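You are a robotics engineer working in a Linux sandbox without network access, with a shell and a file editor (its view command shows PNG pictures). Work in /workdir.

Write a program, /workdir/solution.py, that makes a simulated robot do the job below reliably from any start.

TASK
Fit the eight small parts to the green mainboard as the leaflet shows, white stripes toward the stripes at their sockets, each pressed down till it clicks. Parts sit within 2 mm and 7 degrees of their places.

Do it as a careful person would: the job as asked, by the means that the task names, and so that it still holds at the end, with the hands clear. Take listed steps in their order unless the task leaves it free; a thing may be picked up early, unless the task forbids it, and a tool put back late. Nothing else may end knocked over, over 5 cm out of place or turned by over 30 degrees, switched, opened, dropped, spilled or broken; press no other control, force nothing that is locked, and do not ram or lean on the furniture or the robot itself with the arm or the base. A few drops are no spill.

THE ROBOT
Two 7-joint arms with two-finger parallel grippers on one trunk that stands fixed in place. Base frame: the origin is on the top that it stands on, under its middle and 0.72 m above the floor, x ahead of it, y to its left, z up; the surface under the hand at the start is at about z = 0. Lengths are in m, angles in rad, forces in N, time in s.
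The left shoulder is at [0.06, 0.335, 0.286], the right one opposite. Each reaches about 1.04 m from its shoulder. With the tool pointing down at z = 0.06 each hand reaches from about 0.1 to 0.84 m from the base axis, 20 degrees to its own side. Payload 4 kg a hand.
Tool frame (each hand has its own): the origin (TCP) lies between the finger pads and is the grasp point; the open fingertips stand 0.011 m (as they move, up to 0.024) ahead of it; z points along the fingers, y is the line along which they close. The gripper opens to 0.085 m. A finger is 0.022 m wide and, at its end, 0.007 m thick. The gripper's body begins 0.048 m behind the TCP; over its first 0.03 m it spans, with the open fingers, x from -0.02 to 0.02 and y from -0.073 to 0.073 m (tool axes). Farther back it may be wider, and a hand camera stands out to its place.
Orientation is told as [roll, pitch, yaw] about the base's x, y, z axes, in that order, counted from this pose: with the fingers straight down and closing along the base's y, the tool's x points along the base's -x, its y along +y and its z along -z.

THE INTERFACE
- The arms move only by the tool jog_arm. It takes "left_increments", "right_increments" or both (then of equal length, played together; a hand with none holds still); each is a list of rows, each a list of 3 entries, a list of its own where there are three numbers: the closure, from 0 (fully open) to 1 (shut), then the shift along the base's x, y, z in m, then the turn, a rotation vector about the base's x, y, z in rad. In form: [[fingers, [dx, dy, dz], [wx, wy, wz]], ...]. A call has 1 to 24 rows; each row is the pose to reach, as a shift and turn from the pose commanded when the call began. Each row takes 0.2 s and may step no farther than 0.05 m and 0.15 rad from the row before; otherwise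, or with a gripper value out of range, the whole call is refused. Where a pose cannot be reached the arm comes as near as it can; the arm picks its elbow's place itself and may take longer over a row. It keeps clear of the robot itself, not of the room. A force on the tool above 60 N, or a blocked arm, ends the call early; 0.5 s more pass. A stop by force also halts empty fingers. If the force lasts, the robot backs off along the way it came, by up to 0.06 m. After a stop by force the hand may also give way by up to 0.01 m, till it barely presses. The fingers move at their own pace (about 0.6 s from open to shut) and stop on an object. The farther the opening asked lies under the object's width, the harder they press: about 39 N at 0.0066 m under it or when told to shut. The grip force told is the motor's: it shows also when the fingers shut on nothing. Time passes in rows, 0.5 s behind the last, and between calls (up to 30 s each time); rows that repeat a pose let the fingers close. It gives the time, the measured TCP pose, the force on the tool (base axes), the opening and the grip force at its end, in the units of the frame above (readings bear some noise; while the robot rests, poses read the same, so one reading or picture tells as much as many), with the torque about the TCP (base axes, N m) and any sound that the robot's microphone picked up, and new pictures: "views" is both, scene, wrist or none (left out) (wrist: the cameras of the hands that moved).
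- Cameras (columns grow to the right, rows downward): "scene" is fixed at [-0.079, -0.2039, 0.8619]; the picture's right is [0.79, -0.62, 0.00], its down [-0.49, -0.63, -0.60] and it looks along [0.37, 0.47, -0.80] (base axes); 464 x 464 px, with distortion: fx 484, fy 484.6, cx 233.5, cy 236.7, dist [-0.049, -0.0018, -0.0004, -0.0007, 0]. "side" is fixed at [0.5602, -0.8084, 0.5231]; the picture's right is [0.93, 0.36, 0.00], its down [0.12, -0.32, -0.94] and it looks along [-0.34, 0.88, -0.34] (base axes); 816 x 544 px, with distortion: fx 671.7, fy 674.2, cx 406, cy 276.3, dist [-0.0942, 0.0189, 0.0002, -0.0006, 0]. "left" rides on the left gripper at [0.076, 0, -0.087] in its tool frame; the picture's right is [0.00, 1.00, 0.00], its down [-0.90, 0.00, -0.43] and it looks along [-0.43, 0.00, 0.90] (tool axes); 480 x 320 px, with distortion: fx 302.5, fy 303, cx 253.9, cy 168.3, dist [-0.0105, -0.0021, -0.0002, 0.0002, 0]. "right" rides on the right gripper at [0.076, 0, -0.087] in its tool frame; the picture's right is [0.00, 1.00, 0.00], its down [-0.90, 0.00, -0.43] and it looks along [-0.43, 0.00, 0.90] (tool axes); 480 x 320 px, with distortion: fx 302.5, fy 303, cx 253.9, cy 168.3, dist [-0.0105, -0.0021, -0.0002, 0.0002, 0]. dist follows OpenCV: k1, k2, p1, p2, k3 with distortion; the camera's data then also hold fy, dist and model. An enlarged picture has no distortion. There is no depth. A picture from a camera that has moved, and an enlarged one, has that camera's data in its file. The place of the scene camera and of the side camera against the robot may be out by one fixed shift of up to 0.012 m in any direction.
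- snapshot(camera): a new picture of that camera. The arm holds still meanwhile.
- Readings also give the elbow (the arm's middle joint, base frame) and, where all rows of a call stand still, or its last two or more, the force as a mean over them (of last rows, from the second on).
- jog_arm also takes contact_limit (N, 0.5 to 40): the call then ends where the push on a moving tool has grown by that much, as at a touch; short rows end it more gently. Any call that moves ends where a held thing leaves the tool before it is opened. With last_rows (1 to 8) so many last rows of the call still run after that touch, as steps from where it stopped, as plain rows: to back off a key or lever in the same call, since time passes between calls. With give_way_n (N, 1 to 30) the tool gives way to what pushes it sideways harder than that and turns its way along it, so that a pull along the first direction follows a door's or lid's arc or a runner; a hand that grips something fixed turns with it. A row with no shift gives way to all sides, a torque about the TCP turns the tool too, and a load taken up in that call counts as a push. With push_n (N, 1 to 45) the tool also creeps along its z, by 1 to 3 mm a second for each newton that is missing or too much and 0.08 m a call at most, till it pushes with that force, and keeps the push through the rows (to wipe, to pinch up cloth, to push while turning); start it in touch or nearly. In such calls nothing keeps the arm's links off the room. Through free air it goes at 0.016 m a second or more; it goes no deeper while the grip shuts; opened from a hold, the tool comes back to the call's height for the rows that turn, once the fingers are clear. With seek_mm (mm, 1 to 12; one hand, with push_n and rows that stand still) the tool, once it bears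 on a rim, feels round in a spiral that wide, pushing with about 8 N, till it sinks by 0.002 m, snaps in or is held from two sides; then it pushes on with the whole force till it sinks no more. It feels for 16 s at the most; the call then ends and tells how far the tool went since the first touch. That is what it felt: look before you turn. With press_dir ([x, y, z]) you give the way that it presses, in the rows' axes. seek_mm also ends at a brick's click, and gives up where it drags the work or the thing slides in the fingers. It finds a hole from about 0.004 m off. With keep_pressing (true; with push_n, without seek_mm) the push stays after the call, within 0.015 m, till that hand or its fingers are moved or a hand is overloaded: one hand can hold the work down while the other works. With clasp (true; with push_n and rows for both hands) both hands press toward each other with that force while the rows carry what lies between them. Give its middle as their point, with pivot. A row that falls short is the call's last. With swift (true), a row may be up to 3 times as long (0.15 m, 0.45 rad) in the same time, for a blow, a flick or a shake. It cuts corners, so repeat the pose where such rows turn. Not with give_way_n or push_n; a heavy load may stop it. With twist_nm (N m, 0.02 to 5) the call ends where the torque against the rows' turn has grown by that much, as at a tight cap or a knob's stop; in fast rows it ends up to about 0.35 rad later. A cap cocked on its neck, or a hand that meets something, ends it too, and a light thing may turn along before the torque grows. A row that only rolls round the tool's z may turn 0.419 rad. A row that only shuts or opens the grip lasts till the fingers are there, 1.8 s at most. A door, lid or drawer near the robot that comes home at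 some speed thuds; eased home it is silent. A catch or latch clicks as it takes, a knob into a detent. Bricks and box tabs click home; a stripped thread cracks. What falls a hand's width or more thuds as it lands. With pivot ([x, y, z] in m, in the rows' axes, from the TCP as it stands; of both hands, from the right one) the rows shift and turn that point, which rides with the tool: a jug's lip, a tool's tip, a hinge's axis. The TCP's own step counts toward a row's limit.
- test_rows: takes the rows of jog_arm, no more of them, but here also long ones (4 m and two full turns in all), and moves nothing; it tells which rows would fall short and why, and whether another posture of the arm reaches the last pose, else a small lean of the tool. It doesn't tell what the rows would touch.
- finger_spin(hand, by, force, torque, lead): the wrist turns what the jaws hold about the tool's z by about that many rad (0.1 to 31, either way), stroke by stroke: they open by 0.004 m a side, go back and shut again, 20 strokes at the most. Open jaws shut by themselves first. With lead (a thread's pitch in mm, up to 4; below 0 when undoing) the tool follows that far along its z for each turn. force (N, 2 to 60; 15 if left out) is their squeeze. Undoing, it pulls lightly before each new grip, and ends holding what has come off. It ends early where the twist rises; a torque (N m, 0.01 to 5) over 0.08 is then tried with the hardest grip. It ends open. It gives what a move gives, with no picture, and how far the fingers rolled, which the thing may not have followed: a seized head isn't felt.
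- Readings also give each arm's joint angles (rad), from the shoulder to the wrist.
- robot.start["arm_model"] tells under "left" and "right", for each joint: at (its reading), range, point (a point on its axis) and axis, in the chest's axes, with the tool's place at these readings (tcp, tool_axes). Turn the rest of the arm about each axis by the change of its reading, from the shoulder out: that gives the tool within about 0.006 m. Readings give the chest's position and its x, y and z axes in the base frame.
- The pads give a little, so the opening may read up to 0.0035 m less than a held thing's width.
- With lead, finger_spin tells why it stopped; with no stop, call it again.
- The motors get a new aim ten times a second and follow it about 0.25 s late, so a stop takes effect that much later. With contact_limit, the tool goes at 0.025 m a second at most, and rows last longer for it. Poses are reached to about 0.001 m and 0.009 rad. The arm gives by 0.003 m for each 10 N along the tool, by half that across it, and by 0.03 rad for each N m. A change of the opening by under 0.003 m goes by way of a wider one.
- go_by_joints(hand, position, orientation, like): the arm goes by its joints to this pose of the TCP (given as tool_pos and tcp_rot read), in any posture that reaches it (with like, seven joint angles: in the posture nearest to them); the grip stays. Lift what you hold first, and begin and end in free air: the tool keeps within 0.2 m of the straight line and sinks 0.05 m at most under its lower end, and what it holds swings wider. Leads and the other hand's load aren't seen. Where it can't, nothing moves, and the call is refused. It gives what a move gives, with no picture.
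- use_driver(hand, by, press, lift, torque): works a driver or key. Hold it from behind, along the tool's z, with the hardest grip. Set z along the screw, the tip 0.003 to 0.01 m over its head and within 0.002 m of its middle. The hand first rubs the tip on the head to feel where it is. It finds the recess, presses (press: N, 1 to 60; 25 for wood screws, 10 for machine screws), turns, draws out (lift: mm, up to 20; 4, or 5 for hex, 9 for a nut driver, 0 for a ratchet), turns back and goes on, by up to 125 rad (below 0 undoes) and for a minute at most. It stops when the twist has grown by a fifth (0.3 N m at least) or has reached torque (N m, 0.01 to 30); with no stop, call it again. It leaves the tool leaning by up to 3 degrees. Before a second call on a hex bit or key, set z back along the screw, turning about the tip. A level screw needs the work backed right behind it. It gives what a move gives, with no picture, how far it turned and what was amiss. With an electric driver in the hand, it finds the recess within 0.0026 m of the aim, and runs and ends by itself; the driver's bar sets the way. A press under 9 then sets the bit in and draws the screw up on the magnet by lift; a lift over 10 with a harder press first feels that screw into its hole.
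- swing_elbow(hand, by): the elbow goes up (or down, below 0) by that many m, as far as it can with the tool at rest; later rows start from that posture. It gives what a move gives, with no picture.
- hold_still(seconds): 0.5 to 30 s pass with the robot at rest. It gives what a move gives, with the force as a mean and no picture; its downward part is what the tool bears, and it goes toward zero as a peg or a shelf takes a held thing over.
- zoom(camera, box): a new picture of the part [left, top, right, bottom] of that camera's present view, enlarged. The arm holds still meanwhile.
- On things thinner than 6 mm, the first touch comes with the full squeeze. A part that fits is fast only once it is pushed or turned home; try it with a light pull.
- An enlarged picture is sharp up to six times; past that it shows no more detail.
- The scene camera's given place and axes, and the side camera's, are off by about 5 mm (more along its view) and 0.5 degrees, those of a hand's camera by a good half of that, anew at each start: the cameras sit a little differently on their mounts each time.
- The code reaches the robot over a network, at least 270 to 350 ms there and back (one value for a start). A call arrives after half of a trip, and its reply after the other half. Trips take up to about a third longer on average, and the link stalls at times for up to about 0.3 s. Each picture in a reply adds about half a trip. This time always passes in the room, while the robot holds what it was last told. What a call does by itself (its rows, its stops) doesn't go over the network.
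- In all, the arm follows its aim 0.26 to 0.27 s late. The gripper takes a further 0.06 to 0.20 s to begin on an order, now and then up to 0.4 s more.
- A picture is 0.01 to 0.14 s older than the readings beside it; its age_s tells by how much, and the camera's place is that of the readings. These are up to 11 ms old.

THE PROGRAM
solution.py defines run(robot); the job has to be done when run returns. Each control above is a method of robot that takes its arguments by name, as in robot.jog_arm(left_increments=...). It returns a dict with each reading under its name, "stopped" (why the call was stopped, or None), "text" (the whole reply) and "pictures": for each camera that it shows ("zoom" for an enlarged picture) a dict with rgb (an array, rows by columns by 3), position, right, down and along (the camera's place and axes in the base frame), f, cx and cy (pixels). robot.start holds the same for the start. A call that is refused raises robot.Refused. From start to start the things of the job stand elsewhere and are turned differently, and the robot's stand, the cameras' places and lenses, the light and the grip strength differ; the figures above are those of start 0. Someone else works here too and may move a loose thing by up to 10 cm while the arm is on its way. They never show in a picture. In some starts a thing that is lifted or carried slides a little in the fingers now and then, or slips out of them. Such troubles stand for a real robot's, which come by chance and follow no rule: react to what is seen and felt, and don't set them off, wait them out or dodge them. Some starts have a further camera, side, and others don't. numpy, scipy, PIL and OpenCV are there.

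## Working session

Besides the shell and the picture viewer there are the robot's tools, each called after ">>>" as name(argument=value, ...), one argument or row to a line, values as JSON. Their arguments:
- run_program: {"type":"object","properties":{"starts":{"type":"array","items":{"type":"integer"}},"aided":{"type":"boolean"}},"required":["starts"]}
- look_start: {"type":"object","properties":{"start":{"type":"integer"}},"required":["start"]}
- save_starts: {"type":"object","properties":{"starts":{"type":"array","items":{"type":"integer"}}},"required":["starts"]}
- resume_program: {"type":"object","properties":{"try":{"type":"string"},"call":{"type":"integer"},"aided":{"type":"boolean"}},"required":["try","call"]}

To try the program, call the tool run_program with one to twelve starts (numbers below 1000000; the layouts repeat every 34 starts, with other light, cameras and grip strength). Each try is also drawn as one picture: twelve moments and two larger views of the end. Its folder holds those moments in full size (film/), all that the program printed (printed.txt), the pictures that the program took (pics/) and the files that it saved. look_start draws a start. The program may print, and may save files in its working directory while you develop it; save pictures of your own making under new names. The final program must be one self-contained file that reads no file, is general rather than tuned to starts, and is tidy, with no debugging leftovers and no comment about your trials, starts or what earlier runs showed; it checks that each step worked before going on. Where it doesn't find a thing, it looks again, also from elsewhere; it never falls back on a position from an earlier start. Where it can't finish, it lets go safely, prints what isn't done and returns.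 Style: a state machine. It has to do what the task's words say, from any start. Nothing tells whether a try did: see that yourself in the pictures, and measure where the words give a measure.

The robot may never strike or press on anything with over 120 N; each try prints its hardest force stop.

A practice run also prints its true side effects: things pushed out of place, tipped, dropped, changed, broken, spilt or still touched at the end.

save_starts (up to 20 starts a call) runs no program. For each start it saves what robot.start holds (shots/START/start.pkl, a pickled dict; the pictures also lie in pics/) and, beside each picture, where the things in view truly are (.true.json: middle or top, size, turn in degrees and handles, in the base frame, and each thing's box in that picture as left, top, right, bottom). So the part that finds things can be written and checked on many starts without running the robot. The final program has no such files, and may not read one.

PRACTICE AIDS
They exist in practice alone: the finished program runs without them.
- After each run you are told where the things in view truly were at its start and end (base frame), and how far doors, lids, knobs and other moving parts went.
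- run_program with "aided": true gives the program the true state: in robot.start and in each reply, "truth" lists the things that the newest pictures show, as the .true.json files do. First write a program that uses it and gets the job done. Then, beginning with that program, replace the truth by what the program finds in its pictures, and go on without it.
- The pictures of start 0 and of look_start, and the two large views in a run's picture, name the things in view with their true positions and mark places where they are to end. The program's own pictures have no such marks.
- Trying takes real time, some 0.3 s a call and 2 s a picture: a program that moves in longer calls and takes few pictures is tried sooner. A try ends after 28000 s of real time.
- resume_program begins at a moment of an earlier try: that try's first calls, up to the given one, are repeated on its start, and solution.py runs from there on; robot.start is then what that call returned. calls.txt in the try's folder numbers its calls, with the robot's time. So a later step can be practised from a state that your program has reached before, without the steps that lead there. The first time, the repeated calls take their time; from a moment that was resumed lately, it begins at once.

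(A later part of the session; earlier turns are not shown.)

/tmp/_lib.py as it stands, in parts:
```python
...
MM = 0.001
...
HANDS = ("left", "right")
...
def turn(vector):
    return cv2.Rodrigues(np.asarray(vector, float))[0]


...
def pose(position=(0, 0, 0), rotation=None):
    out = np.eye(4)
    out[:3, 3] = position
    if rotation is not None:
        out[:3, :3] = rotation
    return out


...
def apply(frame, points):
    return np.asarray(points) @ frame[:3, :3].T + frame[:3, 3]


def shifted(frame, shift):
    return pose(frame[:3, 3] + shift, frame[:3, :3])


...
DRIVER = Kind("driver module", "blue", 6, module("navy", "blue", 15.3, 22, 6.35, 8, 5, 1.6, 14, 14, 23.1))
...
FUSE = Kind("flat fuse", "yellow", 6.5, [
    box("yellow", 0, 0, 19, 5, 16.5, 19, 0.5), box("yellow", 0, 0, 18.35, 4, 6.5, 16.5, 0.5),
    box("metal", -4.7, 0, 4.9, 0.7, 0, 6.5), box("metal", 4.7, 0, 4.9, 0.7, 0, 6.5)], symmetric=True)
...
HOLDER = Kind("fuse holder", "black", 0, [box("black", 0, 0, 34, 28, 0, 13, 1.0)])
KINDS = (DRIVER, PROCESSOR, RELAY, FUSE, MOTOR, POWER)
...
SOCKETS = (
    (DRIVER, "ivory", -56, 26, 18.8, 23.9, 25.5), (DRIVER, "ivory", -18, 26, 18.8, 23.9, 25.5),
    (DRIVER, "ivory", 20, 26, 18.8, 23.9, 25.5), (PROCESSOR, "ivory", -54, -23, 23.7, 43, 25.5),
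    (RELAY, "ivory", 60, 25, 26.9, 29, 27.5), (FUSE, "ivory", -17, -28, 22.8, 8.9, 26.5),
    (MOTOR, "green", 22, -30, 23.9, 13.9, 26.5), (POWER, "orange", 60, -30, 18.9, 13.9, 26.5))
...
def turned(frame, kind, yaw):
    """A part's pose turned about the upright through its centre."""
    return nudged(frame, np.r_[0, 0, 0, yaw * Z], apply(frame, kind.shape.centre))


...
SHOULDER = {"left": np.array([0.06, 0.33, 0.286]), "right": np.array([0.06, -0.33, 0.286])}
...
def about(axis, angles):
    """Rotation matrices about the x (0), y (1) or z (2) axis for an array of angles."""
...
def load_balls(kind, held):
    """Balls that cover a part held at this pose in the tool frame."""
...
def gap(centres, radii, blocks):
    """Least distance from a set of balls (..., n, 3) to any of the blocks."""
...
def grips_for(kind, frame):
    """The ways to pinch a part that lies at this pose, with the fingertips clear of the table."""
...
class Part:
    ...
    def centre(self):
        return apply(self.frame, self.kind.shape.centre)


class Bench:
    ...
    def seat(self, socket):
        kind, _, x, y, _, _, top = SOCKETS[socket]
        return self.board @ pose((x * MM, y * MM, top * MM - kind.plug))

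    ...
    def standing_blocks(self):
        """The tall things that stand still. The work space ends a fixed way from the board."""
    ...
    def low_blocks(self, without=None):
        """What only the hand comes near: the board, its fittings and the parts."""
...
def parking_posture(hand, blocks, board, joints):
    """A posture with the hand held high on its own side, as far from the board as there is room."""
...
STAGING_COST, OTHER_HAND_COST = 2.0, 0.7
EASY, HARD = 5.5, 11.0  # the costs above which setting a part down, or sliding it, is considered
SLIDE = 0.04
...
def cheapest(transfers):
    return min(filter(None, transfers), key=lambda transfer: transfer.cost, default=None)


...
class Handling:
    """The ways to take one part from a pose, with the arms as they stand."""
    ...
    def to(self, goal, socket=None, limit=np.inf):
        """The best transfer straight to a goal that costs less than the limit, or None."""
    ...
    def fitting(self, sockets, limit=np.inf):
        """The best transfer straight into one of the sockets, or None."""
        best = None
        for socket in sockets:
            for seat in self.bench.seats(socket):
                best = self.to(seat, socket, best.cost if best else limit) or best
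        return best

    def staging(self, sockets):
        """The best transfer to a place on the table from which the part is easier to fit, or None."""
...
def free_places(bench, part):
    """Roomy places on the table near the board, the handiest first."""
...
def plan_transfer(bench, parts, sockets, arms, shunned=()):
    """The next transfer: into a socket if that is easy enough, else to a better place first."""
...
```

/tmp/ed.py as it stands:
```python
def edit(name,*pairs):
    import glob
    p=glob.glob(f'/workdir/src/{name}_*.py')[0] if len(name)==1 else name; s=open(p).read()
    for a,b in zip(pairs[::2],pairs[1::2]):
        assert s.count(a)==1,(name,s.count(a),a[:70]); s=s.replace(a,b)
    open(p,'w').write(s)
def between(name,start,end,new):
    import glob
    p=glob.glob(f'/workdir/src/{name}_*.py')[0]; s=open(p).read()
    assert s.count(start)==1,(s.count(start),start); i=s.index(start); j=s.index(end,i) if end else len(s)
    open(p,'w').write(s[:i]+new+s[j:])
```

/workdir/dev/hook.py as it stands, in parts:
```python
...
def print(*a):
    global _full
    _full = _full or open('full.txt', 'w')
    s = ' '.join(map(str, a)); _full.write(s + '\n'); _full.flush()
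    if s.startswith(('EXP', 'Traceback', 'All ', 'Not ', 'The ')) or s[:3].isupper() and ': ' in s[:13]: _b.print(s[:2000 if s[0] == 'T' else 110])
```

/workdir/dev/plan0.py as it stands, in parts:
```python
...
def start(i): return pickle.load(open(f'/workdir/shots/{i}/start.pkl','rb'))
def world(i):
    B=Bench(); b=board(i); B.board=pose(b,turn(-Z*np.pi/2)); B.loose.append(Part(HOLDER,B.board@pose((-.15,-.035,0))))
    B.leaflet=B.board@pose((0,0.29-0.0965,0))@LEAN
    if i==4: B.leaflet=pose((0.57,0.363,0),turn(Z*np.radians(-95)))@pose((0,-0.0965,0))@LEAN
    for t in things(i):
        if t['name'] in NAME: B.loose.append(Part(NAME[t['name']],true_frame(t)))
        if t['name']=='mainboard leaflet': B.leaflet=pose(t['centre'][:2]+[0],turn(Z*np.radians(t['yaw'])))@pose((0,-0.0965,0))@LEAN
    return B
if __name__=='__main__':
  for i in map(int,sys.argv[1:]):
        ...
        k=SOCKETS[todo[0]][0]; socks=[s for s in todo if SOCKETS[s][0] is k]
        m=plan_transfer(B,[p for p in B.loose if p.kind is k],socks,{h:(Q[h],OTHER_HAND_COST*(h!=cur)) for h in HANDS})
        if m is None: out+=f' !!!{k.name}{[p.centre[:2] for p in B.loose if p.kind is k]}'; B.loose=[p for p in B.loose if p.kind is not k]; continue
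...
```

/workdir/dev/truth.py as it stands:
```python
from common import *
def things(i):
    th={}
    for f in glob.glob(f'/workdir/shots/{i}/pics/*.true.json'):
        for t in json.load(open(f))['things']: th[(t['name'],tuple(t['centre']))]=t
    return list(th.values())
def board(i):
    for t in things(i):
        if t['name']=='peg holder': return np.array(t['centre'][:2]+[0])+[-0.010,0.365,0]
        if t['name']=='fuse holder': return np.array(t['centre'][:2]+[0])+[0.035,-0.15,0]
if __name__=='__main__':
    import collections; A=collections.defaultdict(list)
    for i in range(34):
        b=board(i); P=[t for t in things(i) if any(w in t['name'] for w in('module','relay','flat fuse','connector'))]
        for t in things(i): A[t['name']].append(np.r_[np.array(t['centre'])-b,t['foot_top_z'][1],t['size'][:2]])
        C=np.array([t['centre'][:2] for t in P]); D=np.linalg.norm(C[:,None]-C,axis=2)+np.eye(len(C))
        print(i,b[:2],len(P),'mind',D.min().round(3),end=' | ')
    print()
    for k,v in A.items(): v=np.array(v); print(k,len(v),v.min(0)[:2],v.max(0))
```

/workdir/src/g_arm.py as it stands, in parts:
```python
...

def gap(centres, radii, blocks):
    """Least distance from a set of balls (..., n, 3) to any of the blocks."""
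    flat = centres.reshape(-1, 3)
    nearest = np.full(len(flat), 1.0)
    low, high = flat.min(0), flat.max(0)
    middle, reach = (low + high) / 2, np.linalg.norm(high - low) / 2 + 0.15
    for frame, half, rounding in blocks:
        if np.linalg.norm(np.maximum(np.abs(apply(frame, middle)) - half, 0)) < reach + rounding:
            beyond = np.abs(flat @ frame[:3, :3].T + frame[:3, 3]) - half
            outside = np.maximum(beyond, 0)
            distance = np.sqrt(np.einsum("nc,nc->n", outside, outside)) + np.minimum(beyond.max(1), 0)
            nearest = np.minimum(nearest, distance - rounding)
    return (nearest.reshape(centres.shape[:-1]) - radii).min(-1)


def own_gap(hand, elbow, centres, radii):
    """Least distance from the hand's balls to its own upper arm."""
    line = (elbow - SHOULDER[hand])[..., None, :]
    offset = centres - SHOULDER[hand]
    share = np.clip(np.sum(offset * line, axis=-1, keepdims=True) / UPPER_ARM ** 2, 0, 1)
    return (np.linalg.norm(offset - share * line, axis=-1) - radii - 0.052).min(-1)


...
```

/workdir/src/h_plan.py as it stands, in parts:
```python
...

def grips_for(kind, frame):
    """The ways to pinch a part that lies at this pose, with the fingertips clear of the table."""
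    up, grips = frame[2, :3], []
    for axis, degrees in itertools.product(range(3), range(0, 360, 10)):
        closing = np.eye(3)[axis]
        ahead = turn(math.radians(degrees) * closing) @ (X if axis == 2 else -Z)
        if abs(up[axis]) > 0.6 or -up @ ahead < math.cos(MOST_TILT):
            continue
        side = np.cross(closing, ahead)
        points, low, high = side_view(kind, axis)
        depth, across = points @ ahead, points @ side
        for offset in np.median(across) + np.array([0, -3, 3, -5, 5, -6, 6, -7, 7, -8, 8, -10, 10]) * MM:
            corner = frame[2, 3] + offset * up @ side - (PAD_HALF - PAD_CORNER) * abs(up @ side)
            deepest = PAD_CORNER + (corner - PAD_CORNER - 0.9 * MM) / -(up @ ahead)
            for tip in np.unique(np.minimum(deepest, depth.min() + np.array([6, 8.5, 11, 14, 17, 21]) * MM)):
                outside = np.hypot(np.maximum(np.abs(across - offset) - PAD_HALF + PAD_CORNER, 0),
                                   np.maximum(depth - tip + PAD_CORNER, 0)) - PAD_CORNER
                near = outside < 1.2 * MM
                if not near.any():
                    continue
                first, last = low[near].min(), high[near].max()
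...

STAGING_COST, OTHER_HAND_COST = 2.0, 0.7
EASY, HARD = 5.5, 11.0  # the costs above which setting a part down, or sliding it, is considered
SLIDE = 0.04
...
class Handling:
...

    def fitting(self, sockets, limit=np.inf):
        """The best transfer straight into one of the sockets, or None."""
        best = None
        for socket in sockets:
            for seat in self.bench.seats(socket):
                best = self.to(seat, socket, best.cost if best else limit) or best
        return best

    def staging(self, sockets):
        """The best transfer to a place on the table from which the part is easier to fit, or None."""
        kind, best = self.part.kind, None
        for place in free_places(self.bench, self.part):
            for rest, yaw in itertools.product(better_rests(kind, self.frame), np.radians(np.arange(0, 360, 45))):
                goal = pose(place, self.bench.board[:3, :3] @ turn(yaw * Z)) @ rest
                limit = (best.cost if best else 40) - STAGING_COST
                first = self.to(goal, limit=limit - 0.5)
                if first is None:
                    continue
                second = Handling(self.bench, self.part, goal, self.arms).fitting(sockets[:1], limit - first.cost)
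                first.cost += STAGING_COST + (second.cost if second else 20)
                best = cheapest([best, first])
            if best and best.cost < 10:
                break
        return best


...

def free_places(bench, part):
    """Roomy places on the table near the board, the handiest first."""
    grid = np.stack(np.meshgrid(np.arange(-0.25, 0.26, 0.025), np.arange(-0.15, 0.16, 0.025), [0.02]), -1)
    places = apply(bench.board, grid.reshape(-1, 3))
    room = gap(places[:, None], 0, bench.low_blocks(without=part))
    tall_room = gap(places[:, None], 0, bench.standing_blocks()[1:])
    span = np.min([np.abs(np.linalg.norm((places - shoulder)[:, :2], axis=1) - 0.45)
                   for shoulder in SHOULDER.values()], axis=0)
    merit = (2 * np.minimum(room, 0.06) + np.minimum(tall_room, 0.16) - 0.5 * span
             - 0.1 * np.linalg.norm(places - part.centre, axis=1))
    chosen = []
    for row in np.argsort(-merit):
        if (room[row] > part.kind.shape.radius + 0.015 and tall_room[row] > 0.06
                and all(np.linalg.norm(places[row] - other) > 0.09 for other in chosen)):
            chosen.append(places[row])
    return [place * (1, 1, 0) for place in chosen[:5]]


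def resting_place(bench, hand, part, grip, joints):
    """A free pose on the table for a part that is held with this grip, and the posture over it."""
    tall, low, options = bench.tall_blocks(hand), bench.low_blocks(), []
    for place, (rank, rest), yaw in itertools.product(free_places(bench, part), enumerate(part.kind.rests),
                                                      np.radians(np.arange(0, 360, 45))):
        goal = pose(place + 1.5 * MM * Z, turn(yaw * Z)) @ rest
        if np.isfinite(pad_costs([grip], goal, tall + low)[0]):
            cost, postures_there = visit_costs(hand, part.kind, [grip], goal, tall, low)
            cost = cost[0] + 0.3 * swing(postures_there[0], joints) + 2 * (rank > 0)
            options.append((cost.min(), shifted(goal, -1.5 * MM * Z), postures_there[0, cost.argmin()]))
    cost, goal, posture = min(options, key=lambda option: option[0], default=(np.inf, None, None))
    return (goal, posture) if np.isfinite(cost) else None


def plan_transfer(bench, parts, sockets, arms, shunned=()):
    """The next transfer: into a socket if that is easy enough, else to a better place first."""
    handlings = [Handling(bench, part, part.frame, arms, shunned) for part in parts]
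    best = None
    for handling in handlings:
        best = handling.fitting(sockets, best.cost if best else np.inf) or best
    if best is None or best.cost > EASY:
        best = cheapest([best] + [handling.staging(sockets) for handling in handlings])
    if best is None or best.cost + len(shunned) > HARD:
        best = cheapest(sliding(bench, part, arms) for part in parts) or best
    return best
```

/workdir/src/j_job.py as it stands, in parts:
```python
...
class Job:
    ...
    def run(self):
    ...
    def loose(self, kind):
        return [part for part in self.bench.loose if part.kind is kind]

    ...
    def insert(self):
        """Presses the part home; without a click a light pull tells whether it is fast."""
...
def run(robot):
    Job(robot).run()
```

```bash
cd /workdir; export OMP_NUM_THREADS=1 OPENBLAS_NUM_THREADS=1; cat > dev/t10.py <<'E'
from plan0 import *
import cProfile,pstats
B=world(0); S=start(0); Q={h:np.array(S[h+'_joint angles']) for h in HANDS}
for h in HANDS: B.parking[h]=parking_posture(h,B.standing_blocks(),B.board,Q[h]); Q[h]=B.parking[h]
arms={h:(Q[h],0) for h in HANDS}; B.loose=[]
for k in KINDS:
    for r in k.rests:
        P=Part(k,pose((0.3,0.0,0))@r); t=time.time(); H=Handling(B,P,P.frame,arms); t1=time.time()-t
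        fam={}
        for g in H.grips: fam.setdefault('xyz'[g.family[0]],set()).add(g.family[1])
        print(k.name[:6],'up',r[2,:3].round(2),len(H.grips),{a:len(b) for a,b in fam.items()},f'{t1:.2f}s', 'best flaw',round(min(H.costs,default=9),1))
P=Part(DRIVER,pose((0.3,0.0,0))@DRIVER.rests[2])
cProfile.run('H=Handling(B,P,P.frame,arms); m=H.staging([0])','/tmp/prof'); pstats.Stats('/tmp/prof').sort_stats('cumtime').print_stats(14)
E
python3 dev/t10.py | cut -c1-150 | grep -v '^$'
```

```text
driver up [0. 0. 1.] 2090 {'x': 11, 'y': 9} 1.98s best flaw 0.1
driver up [-1.    0.   -0.05] 652 {'y': 9} 0.46s best flaw 1.3
driver up [ 1.    0.   -0.05] 641 {'y': 10} 0.51s best flaw 1.3
driver up [-0.   -0.98 -0.18] 1139 {'x': 11} 1.16s best flaw 0.3
driver up [ 0.    0.92 -0.4 ] 1115 {'x': 10} 0.94s best flaw 0.4
driver up [-0.  0. -1.] 1897 {'x': 11, 'y': 9} 1.74s best flaw 0.4
proces up [0. 0. 1.] 1847 {'x': 11, 'y': 9} 1.39s best flaw 0.1
proces up [0.   0.95 0.32] 1262 {'x': 12} 1.28s best flaw 0.7
proces up [-0.   -0.95  0.32] 1351 {'x': 11} 1.14s best flaw 0.7
proces up [-0.   -1.   -0.08] 1325 {'x': 11} 1.40s best flaw 0.7
proces up [-0.99  0.   -0.1 ] 948 {'y': 10} 0.83s best flaw 1.1
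proces up [ 0.99  0.   -0.1 ] 913 {'y': 9} 0.74s best flaw 1.1
proces up [-0.  0. -1.] 1773 {'x': 11, 'y': 9} 1.36s best flaw 0.3
relay up [0. 0. 1.] 2782 {'x': 12, 'y': 9} 2.25s best flaw 0.0
relay up [1. 0. 0.] 1849 {'y': 9, 'z': 10} 1.70s best flaw 0.1
relay up [0. 1. 0.] 2147 {'x': 11, 'z': 9} 1.61s best flaw 0.1
relay up [-0. -1.  0.] 1684 {'x': 11, 'z': 9} 1.34s best flaw 0.1
relay up [-1.  0.  0.] 1695 {'y': 9, 'z': 10} 1.37s best flaw 0.1
relay up [-0. -0. -1.] 2308 {'x': 11, 'y': 9} 1.85s best flaw 0.0
flat f up [0.   1.   0.05] 131 {'x': 9} 0.11s best flaw 0.8
flat f up [-1.    0.    0.03] 890 {'y': 9} 0.67s best flaw 0.3
flat f up [1.   0.   0.03] 952 {'y': 9} 0.65s best flaw 0.3
flat f up [0. 0. 1.] 2232 {'x': 11, 'y': 9} 1.64s best flaw 0.6
flat f up [-0.  0. -1.] 1399 {'x': 10, 'y': 9} 0.96s best flaw 0.1
flat f up [-0.   -1.    0.05] 139 {'x': 10} 0.11s best flaw 0.8
motor  up [0. 0. 1.] 2456 {'x': 11, 'y': 9} 1.73s best flaw 0.0
motor  up [-0. -1.  0.] 1432 {'x': 10, 'z': 9} 0.96s best flaw 0.0
motor  up [1. 0. 0.] 2374 {'y': 9, 'z': 11} 1.60s best flaw 0.1
motor  up [-1.  0.  0.] 2343 {'y': 9, 'z': 11} 1.60s best flaw 0.1
motor  up [0. 1. 0.] 1503 {'x': 10, 'z': 9} 1.05s best flaw 0.0
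motor  up [-0.   -0.01 -1.  ] 1964 {'x': 10, 'y': 9} 1.36s best flaw 0.0
power  up [0. 0. 1.] 2434 {'x': 11, 'y': 9} 1.68s best flaw 0.0
power  up [-0. -1.  0.] 1400 {'x': 10, 'z': 9} 0.91s best flaw 0.0
power  up [1. 0. 0.] 1797 {'y': 9, 'z': 10} 1.18s best flaw 0.1
power  up [-1.  0.  0.] 1682 {'y': 9, 'z': 10} 1.15s best flaw 0.1
power  up [0. 1. 0.] 1452 {'x': 10, 'z': 9} 0.98s best flaw 0.0
power  up [-0.   -0.01 -1.  ] 1952 {'x': 10, 'y': 9} 1.34s best flaw 0.0
Tue Dec 22 01:15:49 2026    /tmp/prof
         357100 function calls in 3.114 seconds
   Ordered by: cumulative time
   List reduced from 216 to 14 due to restriction <14>
   ncalls  tottime  percall  cumtime  percall filename:lineno(function)
        1    0.000    0.000    3.116    3.116 {built-in method builtins.exec}
        1    0.001    0.001    3.116    3.116 <string>:1(<module>)
        1    0.002    0.002    2.600    2.600 /tmp/_lib.py:1277(staging)
      248    1.023    0.004    2.365    0.010 /tmp/_lib.py:844(gap)
       13    0.017    0.001    2.091    0.161 /tmp/_lib.py:1192(pad_costs)
        2    0.011    0.006    2.037    1.019 /tmp/_lib.py:1227(__init__)
    24669    1.137    0.000    1.137    0.000 {method 'reduce' of 'numpy.ufunc' objects}
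        9    0.005    0.001    1.066    0.118 /tmp/_lib.py:1247(to)
     7819    0.008    0.000    1.058    0.000 {method 'max' of 'numpy.ndarray' objects}
        1    0.000    0.000    0.820    0.820 /tmp/_lib.py:1269(fitting)
        2    0.258    0.129    0.573    0.286 /tmp/_lib.py:924(grips_for)
       16    0.005    0.000    0.391    0.024 /tmp/_lib.py:1208(visit_costs)
       16    0.001    0.000    0.288    0.018 /tmp/_lib.py:1239(pick_costs)
```

```bash
cd /workdir; export OMP_NUM_THREADS=1 OPENBLAS_NUM_THREADS=1; cp -r src /tmp/src_016; python3 - <<'E'
import sys; sys.path.insert(0,'/workdir/dev'); from ed import *
between('g','def gap(','def own_gap','''def gap(centres, radii, blocks):
    """Least distance from a set of balls (..., n, 3) to any of the blocks."""
    flat = np.ascontiguousarray(centres.reshape(-1, 3).T)
    nearest = np.full(flat.shape[1], 1.0)
    low, high = flat.min(1), flat.max(1)
    middle, reach = (low + high) / 2, np.linalg.norm(high - low) / 2 + 0.15
    for frame, half, rounding in blocks:
        if np.linalg.norm(np.maximum(np.abs(apply(frame, middle)) - half, 0)) < reach + rounding:
            beyond = np.abs(frame[:3, :3] @ flat + frame[:3, 3:]) - half[:, None]
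            outside = np.maximum(beyond, 0)
            distance = np.sqrt(np.einsum("cn,cn->n", outside, outside)) + np.minimum(beyond.max(0), 0)
            nearest = np.minimum(nearest, distance - rounding)
    return (nearest.reshape(centres.shape[:-1]) - radii).min(-1)


''')
edit('h','''def grips_for(kind, frame):
    """The ways to pinch a part that lies at this pose, with the fingertips clear of the table."""
    up, grips = frame[2, :3], []
''','''def grips_for(kind, frame):
    """The ways to pinch a part that lies at this pose, with the fingertips clear of the table."""
    return grips_at(kind, tuple(frame[2, :3].round(3)), round(frame[2, 3], 4))


@functools.lru_cache(maxsize=40)
def grips_at(kind, up, height):
    """The grips for a part whose origin is at this height, with `up` told in the part's frame."""
    up, grips = np.array(up), []
''','corner = frame[2, 3] + offset','corner = height + offset')
between('h','    def staging(self','def free_places','''    def next_step(self, sockets, limit):
        """The best transfer into a socket or, failing that, into a better rest on the same spot."""
        kind, stages = self.part.kind, stages_left(self.part.kind, self.frame)
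        if not stages:
            return self.fitting(sockets[:1], limit)
        place, best = apply(self.frame, kind.shape.centre) * (1, 1, 0), None
        for goal in rests_at(self.bench, kind, place, range(stages)):
            best = self.to(goal, limit=best.cost if best else limit) or best
        return best

    def staging(self, sockets):
        """The best transfer to a place on the table from which the part is easier to fit, or None."""
        kind, stages, best = self.part.kind, stages_left(self.part.kind, self.frame), None
        for choice in (range(stages), [stages]):
            for place in free_places(self.bench, self.part):
                for goal in rests_at(self.bench, kind, place, choice):
                    extra = STAGING_COST + 2 * STAGING_COST * stages_left(kind, goal)
                    limit = (best.cost if best else 3 * DEAD_END) - extra
                    first = self.to(goal, limit=limit - 0.5)
                    if first is not None:
                        second = Handling(self.bench, self.part, goal, self.arms).next_step(sockets, limit - first.cost)
                        first.cost += extra + (second.cost if second else DEAD_END)
                        best = cheapest([best, first])
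                if best and best.cost < HARD - 1 + 2 * STAGING_COST * stages:
                    return best
        return best


def stages_left(kind, frame):
    """How often a part that lies so is set down before it is fitted: the stripe must first be on top."""
    if kind.symmetric:
        return 0 if abs(frame[2, 1]) > 0.8 or frame[2, 2] > 0.8 else 1
    return 0 if frame[2, 2] > 0.8 else 1 if frame[2, 2] > -0.6 else 2


def rests_at(bench, kind, place, stages):
    """The poses in which a part may be set down at a place, with so many stages left."""
    rests = [rest for rest in kind.rests if stages_left(kind, rest) in stages
             and (abs(rest[2, 1]) > 0.8 or not kind.symmetric)]
    return [pose(place, bench.board[:3, :3] @ turn(yaw * Z)) @ rest
            for rest in rests for yaw in np.radians(np.arange(0, 360, 45))]


def handiness(bench, part, places):
    """How well each place suits a part: roomy and at an easy reach. Less than 0 where it is cramped."""
    room = gap(places[:, None], 0, bench.low_blocks(without=part))
    tall_room = gap(places[:, None], 0, bench.standing_blocks()[1:])
    span = np.min([np.abs(np.linalg.norm((places - shoulder)[:, :2], axis=1) - 0.45)
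                   for shoulder in SHOULDER.values()], axis=0)
    cramped = (room < part.kind.shape.radius + 0.015) | (tall_room < 0.06)
    return 2 * np.minimum(room, 0.06) + np.minimum(tall_room, 0.16) - 0.5 * span + 0.5 - cramped


''')
between('h','def free_places','def resting_place','''def free_places(bench, part):
    """Roomy places on the table near the board, the handiest first."""
    grid = np.stack(np.meshgrid(np.arange(-0.25, 0.26, 0.025), np.arange(-0.15, 0.16, 0.025), [0.02]), -1)
    places = apply(bench.board, grid.reshape(-1, 3))
    merit = handiness(bench, part, places) - 0.1 * np.linalg.norm(places - part.centre, axis=1)
    chosen = []
    for row in np.argsort(-merit):
        if merit[row] > 0 and all(np.linalg.norm(places[row] - other) > 0.09 for other in chosen):
            chosen.append(places[row])
    return [place * (1, 1, 0) for place in chosen[:5]]


def sliding(bench, part, arms):
    """The best way to draw a part with the fingertips toward a handier place, or None."""
    handling = Handling(bench, part, part.frame, arms, holds=presses_for)
    load = load_balls(part.kind, part.frame)
    shifts = about(2, np.radians(np.arange(0, 360, 20))) @ (SLIDE * X)
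    room = gap(load[:, :3] + np.linspace(0 * shifts, shifts, 9)[:, :, None], load[:, 3], handling.blocks[1:])
    merit = handiness(bench, part, part.centre + shifts) + 3 * np.minimum(room[-1], 0.03)
    for row in np.argsort(-merit)[:12]:
        if room[:, row].min() > min(room[0, row] - MM, 0.004):
            transfer = handling.to(shifted(part.frame, shifts[row]))
            if transfer:
                return transfer
    return None


''')
between('h','def plan_transfer',None,'''def plan_transfer(bench, parts, sockets, arms, shunned):
    """The next transfer: into a socket if that is easy enough, else to a better place first."""
    handlings = [Handling(bench, part, part.frame, arms, shunned) for part in parts]
    best = None
    for handling in handlings:
        if not stages_left(handling.part.kind, handling.frame):
            best = handling.fitting(sockets, best.cost if best else np.inf) or best
    if best is None or best.cost > EASY:
        best = cheapest([best] + [handling.staging(sockets) for handling in handlings])
    if best is None or best.part.kind is FUSE and best.cost + len(shunned) > HARD:
        best = cheapest(sliding(bench, part, arms) for part in parts) or best
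    return best

''')
edit('h','''STAGING_COST, OTHER_HAND_COST = 2.0, 0.7
''','''STAGING_COST, OTHER_HAND_COST, DEAD_END = 2.0, 0.7, 20.0
''','''        best = None
        for socket in sockets:
            for seat''','''        best = None
        for socket in sockets:
            for seat''','def fitting(self, sockets, limit=np.inf)','def fitting(self, sockets, limit)')
E
sed -i 's/for h in HANDS})$/for h in HANDS},[])/' dev/plan0.py
cat > dev/rec0.py <<'E'
from plan0 import *
def case(seed):
    R=np.random.default_rng(seed); i=int(R.integers(34)); B=world(i); S=start(i); Q={h:np.array(S[h+'_joint angles']) for h in HANDS}
    for h in HANDS: B.parking[h]=parking_posture(h,B.standing_blocks(),B.board,Q[h]); Q[h]=B.parking[h]
    while True:
        s=int(R.integers(8)); k=SOCKETS[s][0]
        if any(p.kind is k for p in B.loose): break
    if k is DRIVER: s=2
    P=[p for p in B.loose if p.kind is k]; P=P[int(R.integers(len(P)))]
    B.seated=set(range(s)); B.loose=[p for p in B.loose if p.kind is HOLDER or KINDS.index(p.kind)>KINDS.index(k)]
    mode='drop' if R.random()<0.6 else 'move'
    while True:
        if mode=='move':
            a=R.uniform(0,6.283); F=turned(shifted(P.frame,R.uniform(.04,.1)*np.array([np.cos(a),np.sin(a),0])),k,R.normal(0,.1))
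        else:
            c=P.centre+R.uniform(0,1)**2*(B.seat(s)[:3,3]-P.centre)+R.normal(0,.03,3); rest=k.rests[int(R.integers(len(k.rests)))]
            if k is FUSE and R.random()<.9: rest=k.rests[0]
            F=pose(c*(1,1,0),turn(R.uniform(0,6.283)*Z))@rest
        L=load_balls(k,F); pts=apply(F,k.shape.corners)
        if gap(pts,0,B.standing_blocks()[1:]+B.low_blocks())>0.001 and gap(L[:,:3],L[:,3],B.standing_blocks()[1:]+B.low_blocks())>-0.001: break
    P=Part(k,F); B.loose.append(P); return i,B,Q,P,s,mode
if __name__=='__main__':
  for seed in range(int(sys.argv[1]),int(sys.argv[2])):
    i,B,Q,P,s,mode=case(seed); t=time.time(); out=f'{seed} L{i} {mode} {P.kind.name[:3]} {(P.centre[:2]*1000).round()} up{P.frame[2,:3].round(1)}'; ok=False
    for n in range(7):
        m=plan_transfer(B,[P],[s],{h:(Q[h],0) for h in HANDS},[])
        if m is None: break
        out+=f" {m.hand[0]}{'~' if not m.grip.width else 'F' if m.socket is not None else 'S'+str(stages_left(P.kind,m.goal))}={m.cost:.0f}"
        if m.socket is not None: ok=True; break
        P.frame=m.goal
    print('ok  ' if ok else 'FAIL',out,f'{time.time()-t:.0f}s',flush=True)
E
(timeout 400 python3 dev/rec0.py 0 500 > /tmp/ra.txt 2>&1 &); timeout 400 python3 dev/rec0.py 1000 1500 > /tmp/rb.txt 2>&1; cat /tmp/ra.txt /tmp/rb.txt > /tmp/r.txt; wc -l /tmp/r.txt; grep -c FAIL /tmp/r.txt; grep 'FAIL\|~\|Error\| [3-9][0-9]s\|[0-9][0-9][0-9]s' /tmp/r.txt
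```

```text
117 /tmp/r.txt
1
ok   0 L28 drop fla [337. 228.] up[0. 1. 0.] r~=0 lF=5 2s
ok   12 L20 drop dri [284. 566.] up[ 1.  0. -0.] l~=0 lS0=7 lF=1 9s
FAIL 1036 L12 drop dri [330. 437.] up[ 0.   0.9 -0.4] lS1=27 lS1=27 lS1=27 lS1=27 lS1=27 lS1=27 lS1=27 145s
```

```bash
cd /workdir && ls && ls src dev && wc -l src/*.py && cat dev/build.sh
```

```text
dev
pics
runs
shots
solution.py
src
start0
view
dev:
armchk.py
armchk2.py
board.pkl
brief.sh
build.sh
cal0.py
cal1.py
cal2.py
cal3.py
col1.py
col2.py
col3.py
common.py
ed.py
ex_base.py
ex_kin.py
exp.sh
exp_fuse.py
exp_slide.py
explore8.py
find0.py
find1.py
find2.py
fing.py
fitboard.py
fitboard2.py
fitmodel.py
fitparts.py
fuse1.py
fz.py
hard0.py
held0.py
held1.py
hook.py
k0.py
k1.py
lay.py
lay2.py
leaf0.py
mo.py
mont.py
mount006.pkl
parts1.py
plan0.py
r2.py
rec0.py
rect.py
room.py
sh1.py
show.py
t1.py
t10.py
t2.py
t3.py
t4.py
t5.py
t6.py
t7.py
t8.py
t9.py
truth.py

src:
a_head.py
b_shape.py
c_models.py
d_view.py
e_search.py
f_find.py
g_arm.py
h_plan.py
i_rig.py
j_job.py
    83 src/a_head.py
    81 src/b_shape.py
    98 src/c_models.py
   184 src/d_view.py
    32 src/e_search.py
   235 src/f_find.py
   178 src/g_arm.py
   498 src/h_plan.py
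   147 src/i_rig.py
   550 src/j_job.py
  2086 total
#!/bin/sh
cd /workdir; cat src/*.py > solution.py
[ "$1" = final ] || cat dev/hook.py >> solution.py
[ -n "$2" ] && echo "$2" >> solution.py
python3 -c "import solution"; rm -rf __pycache__
```

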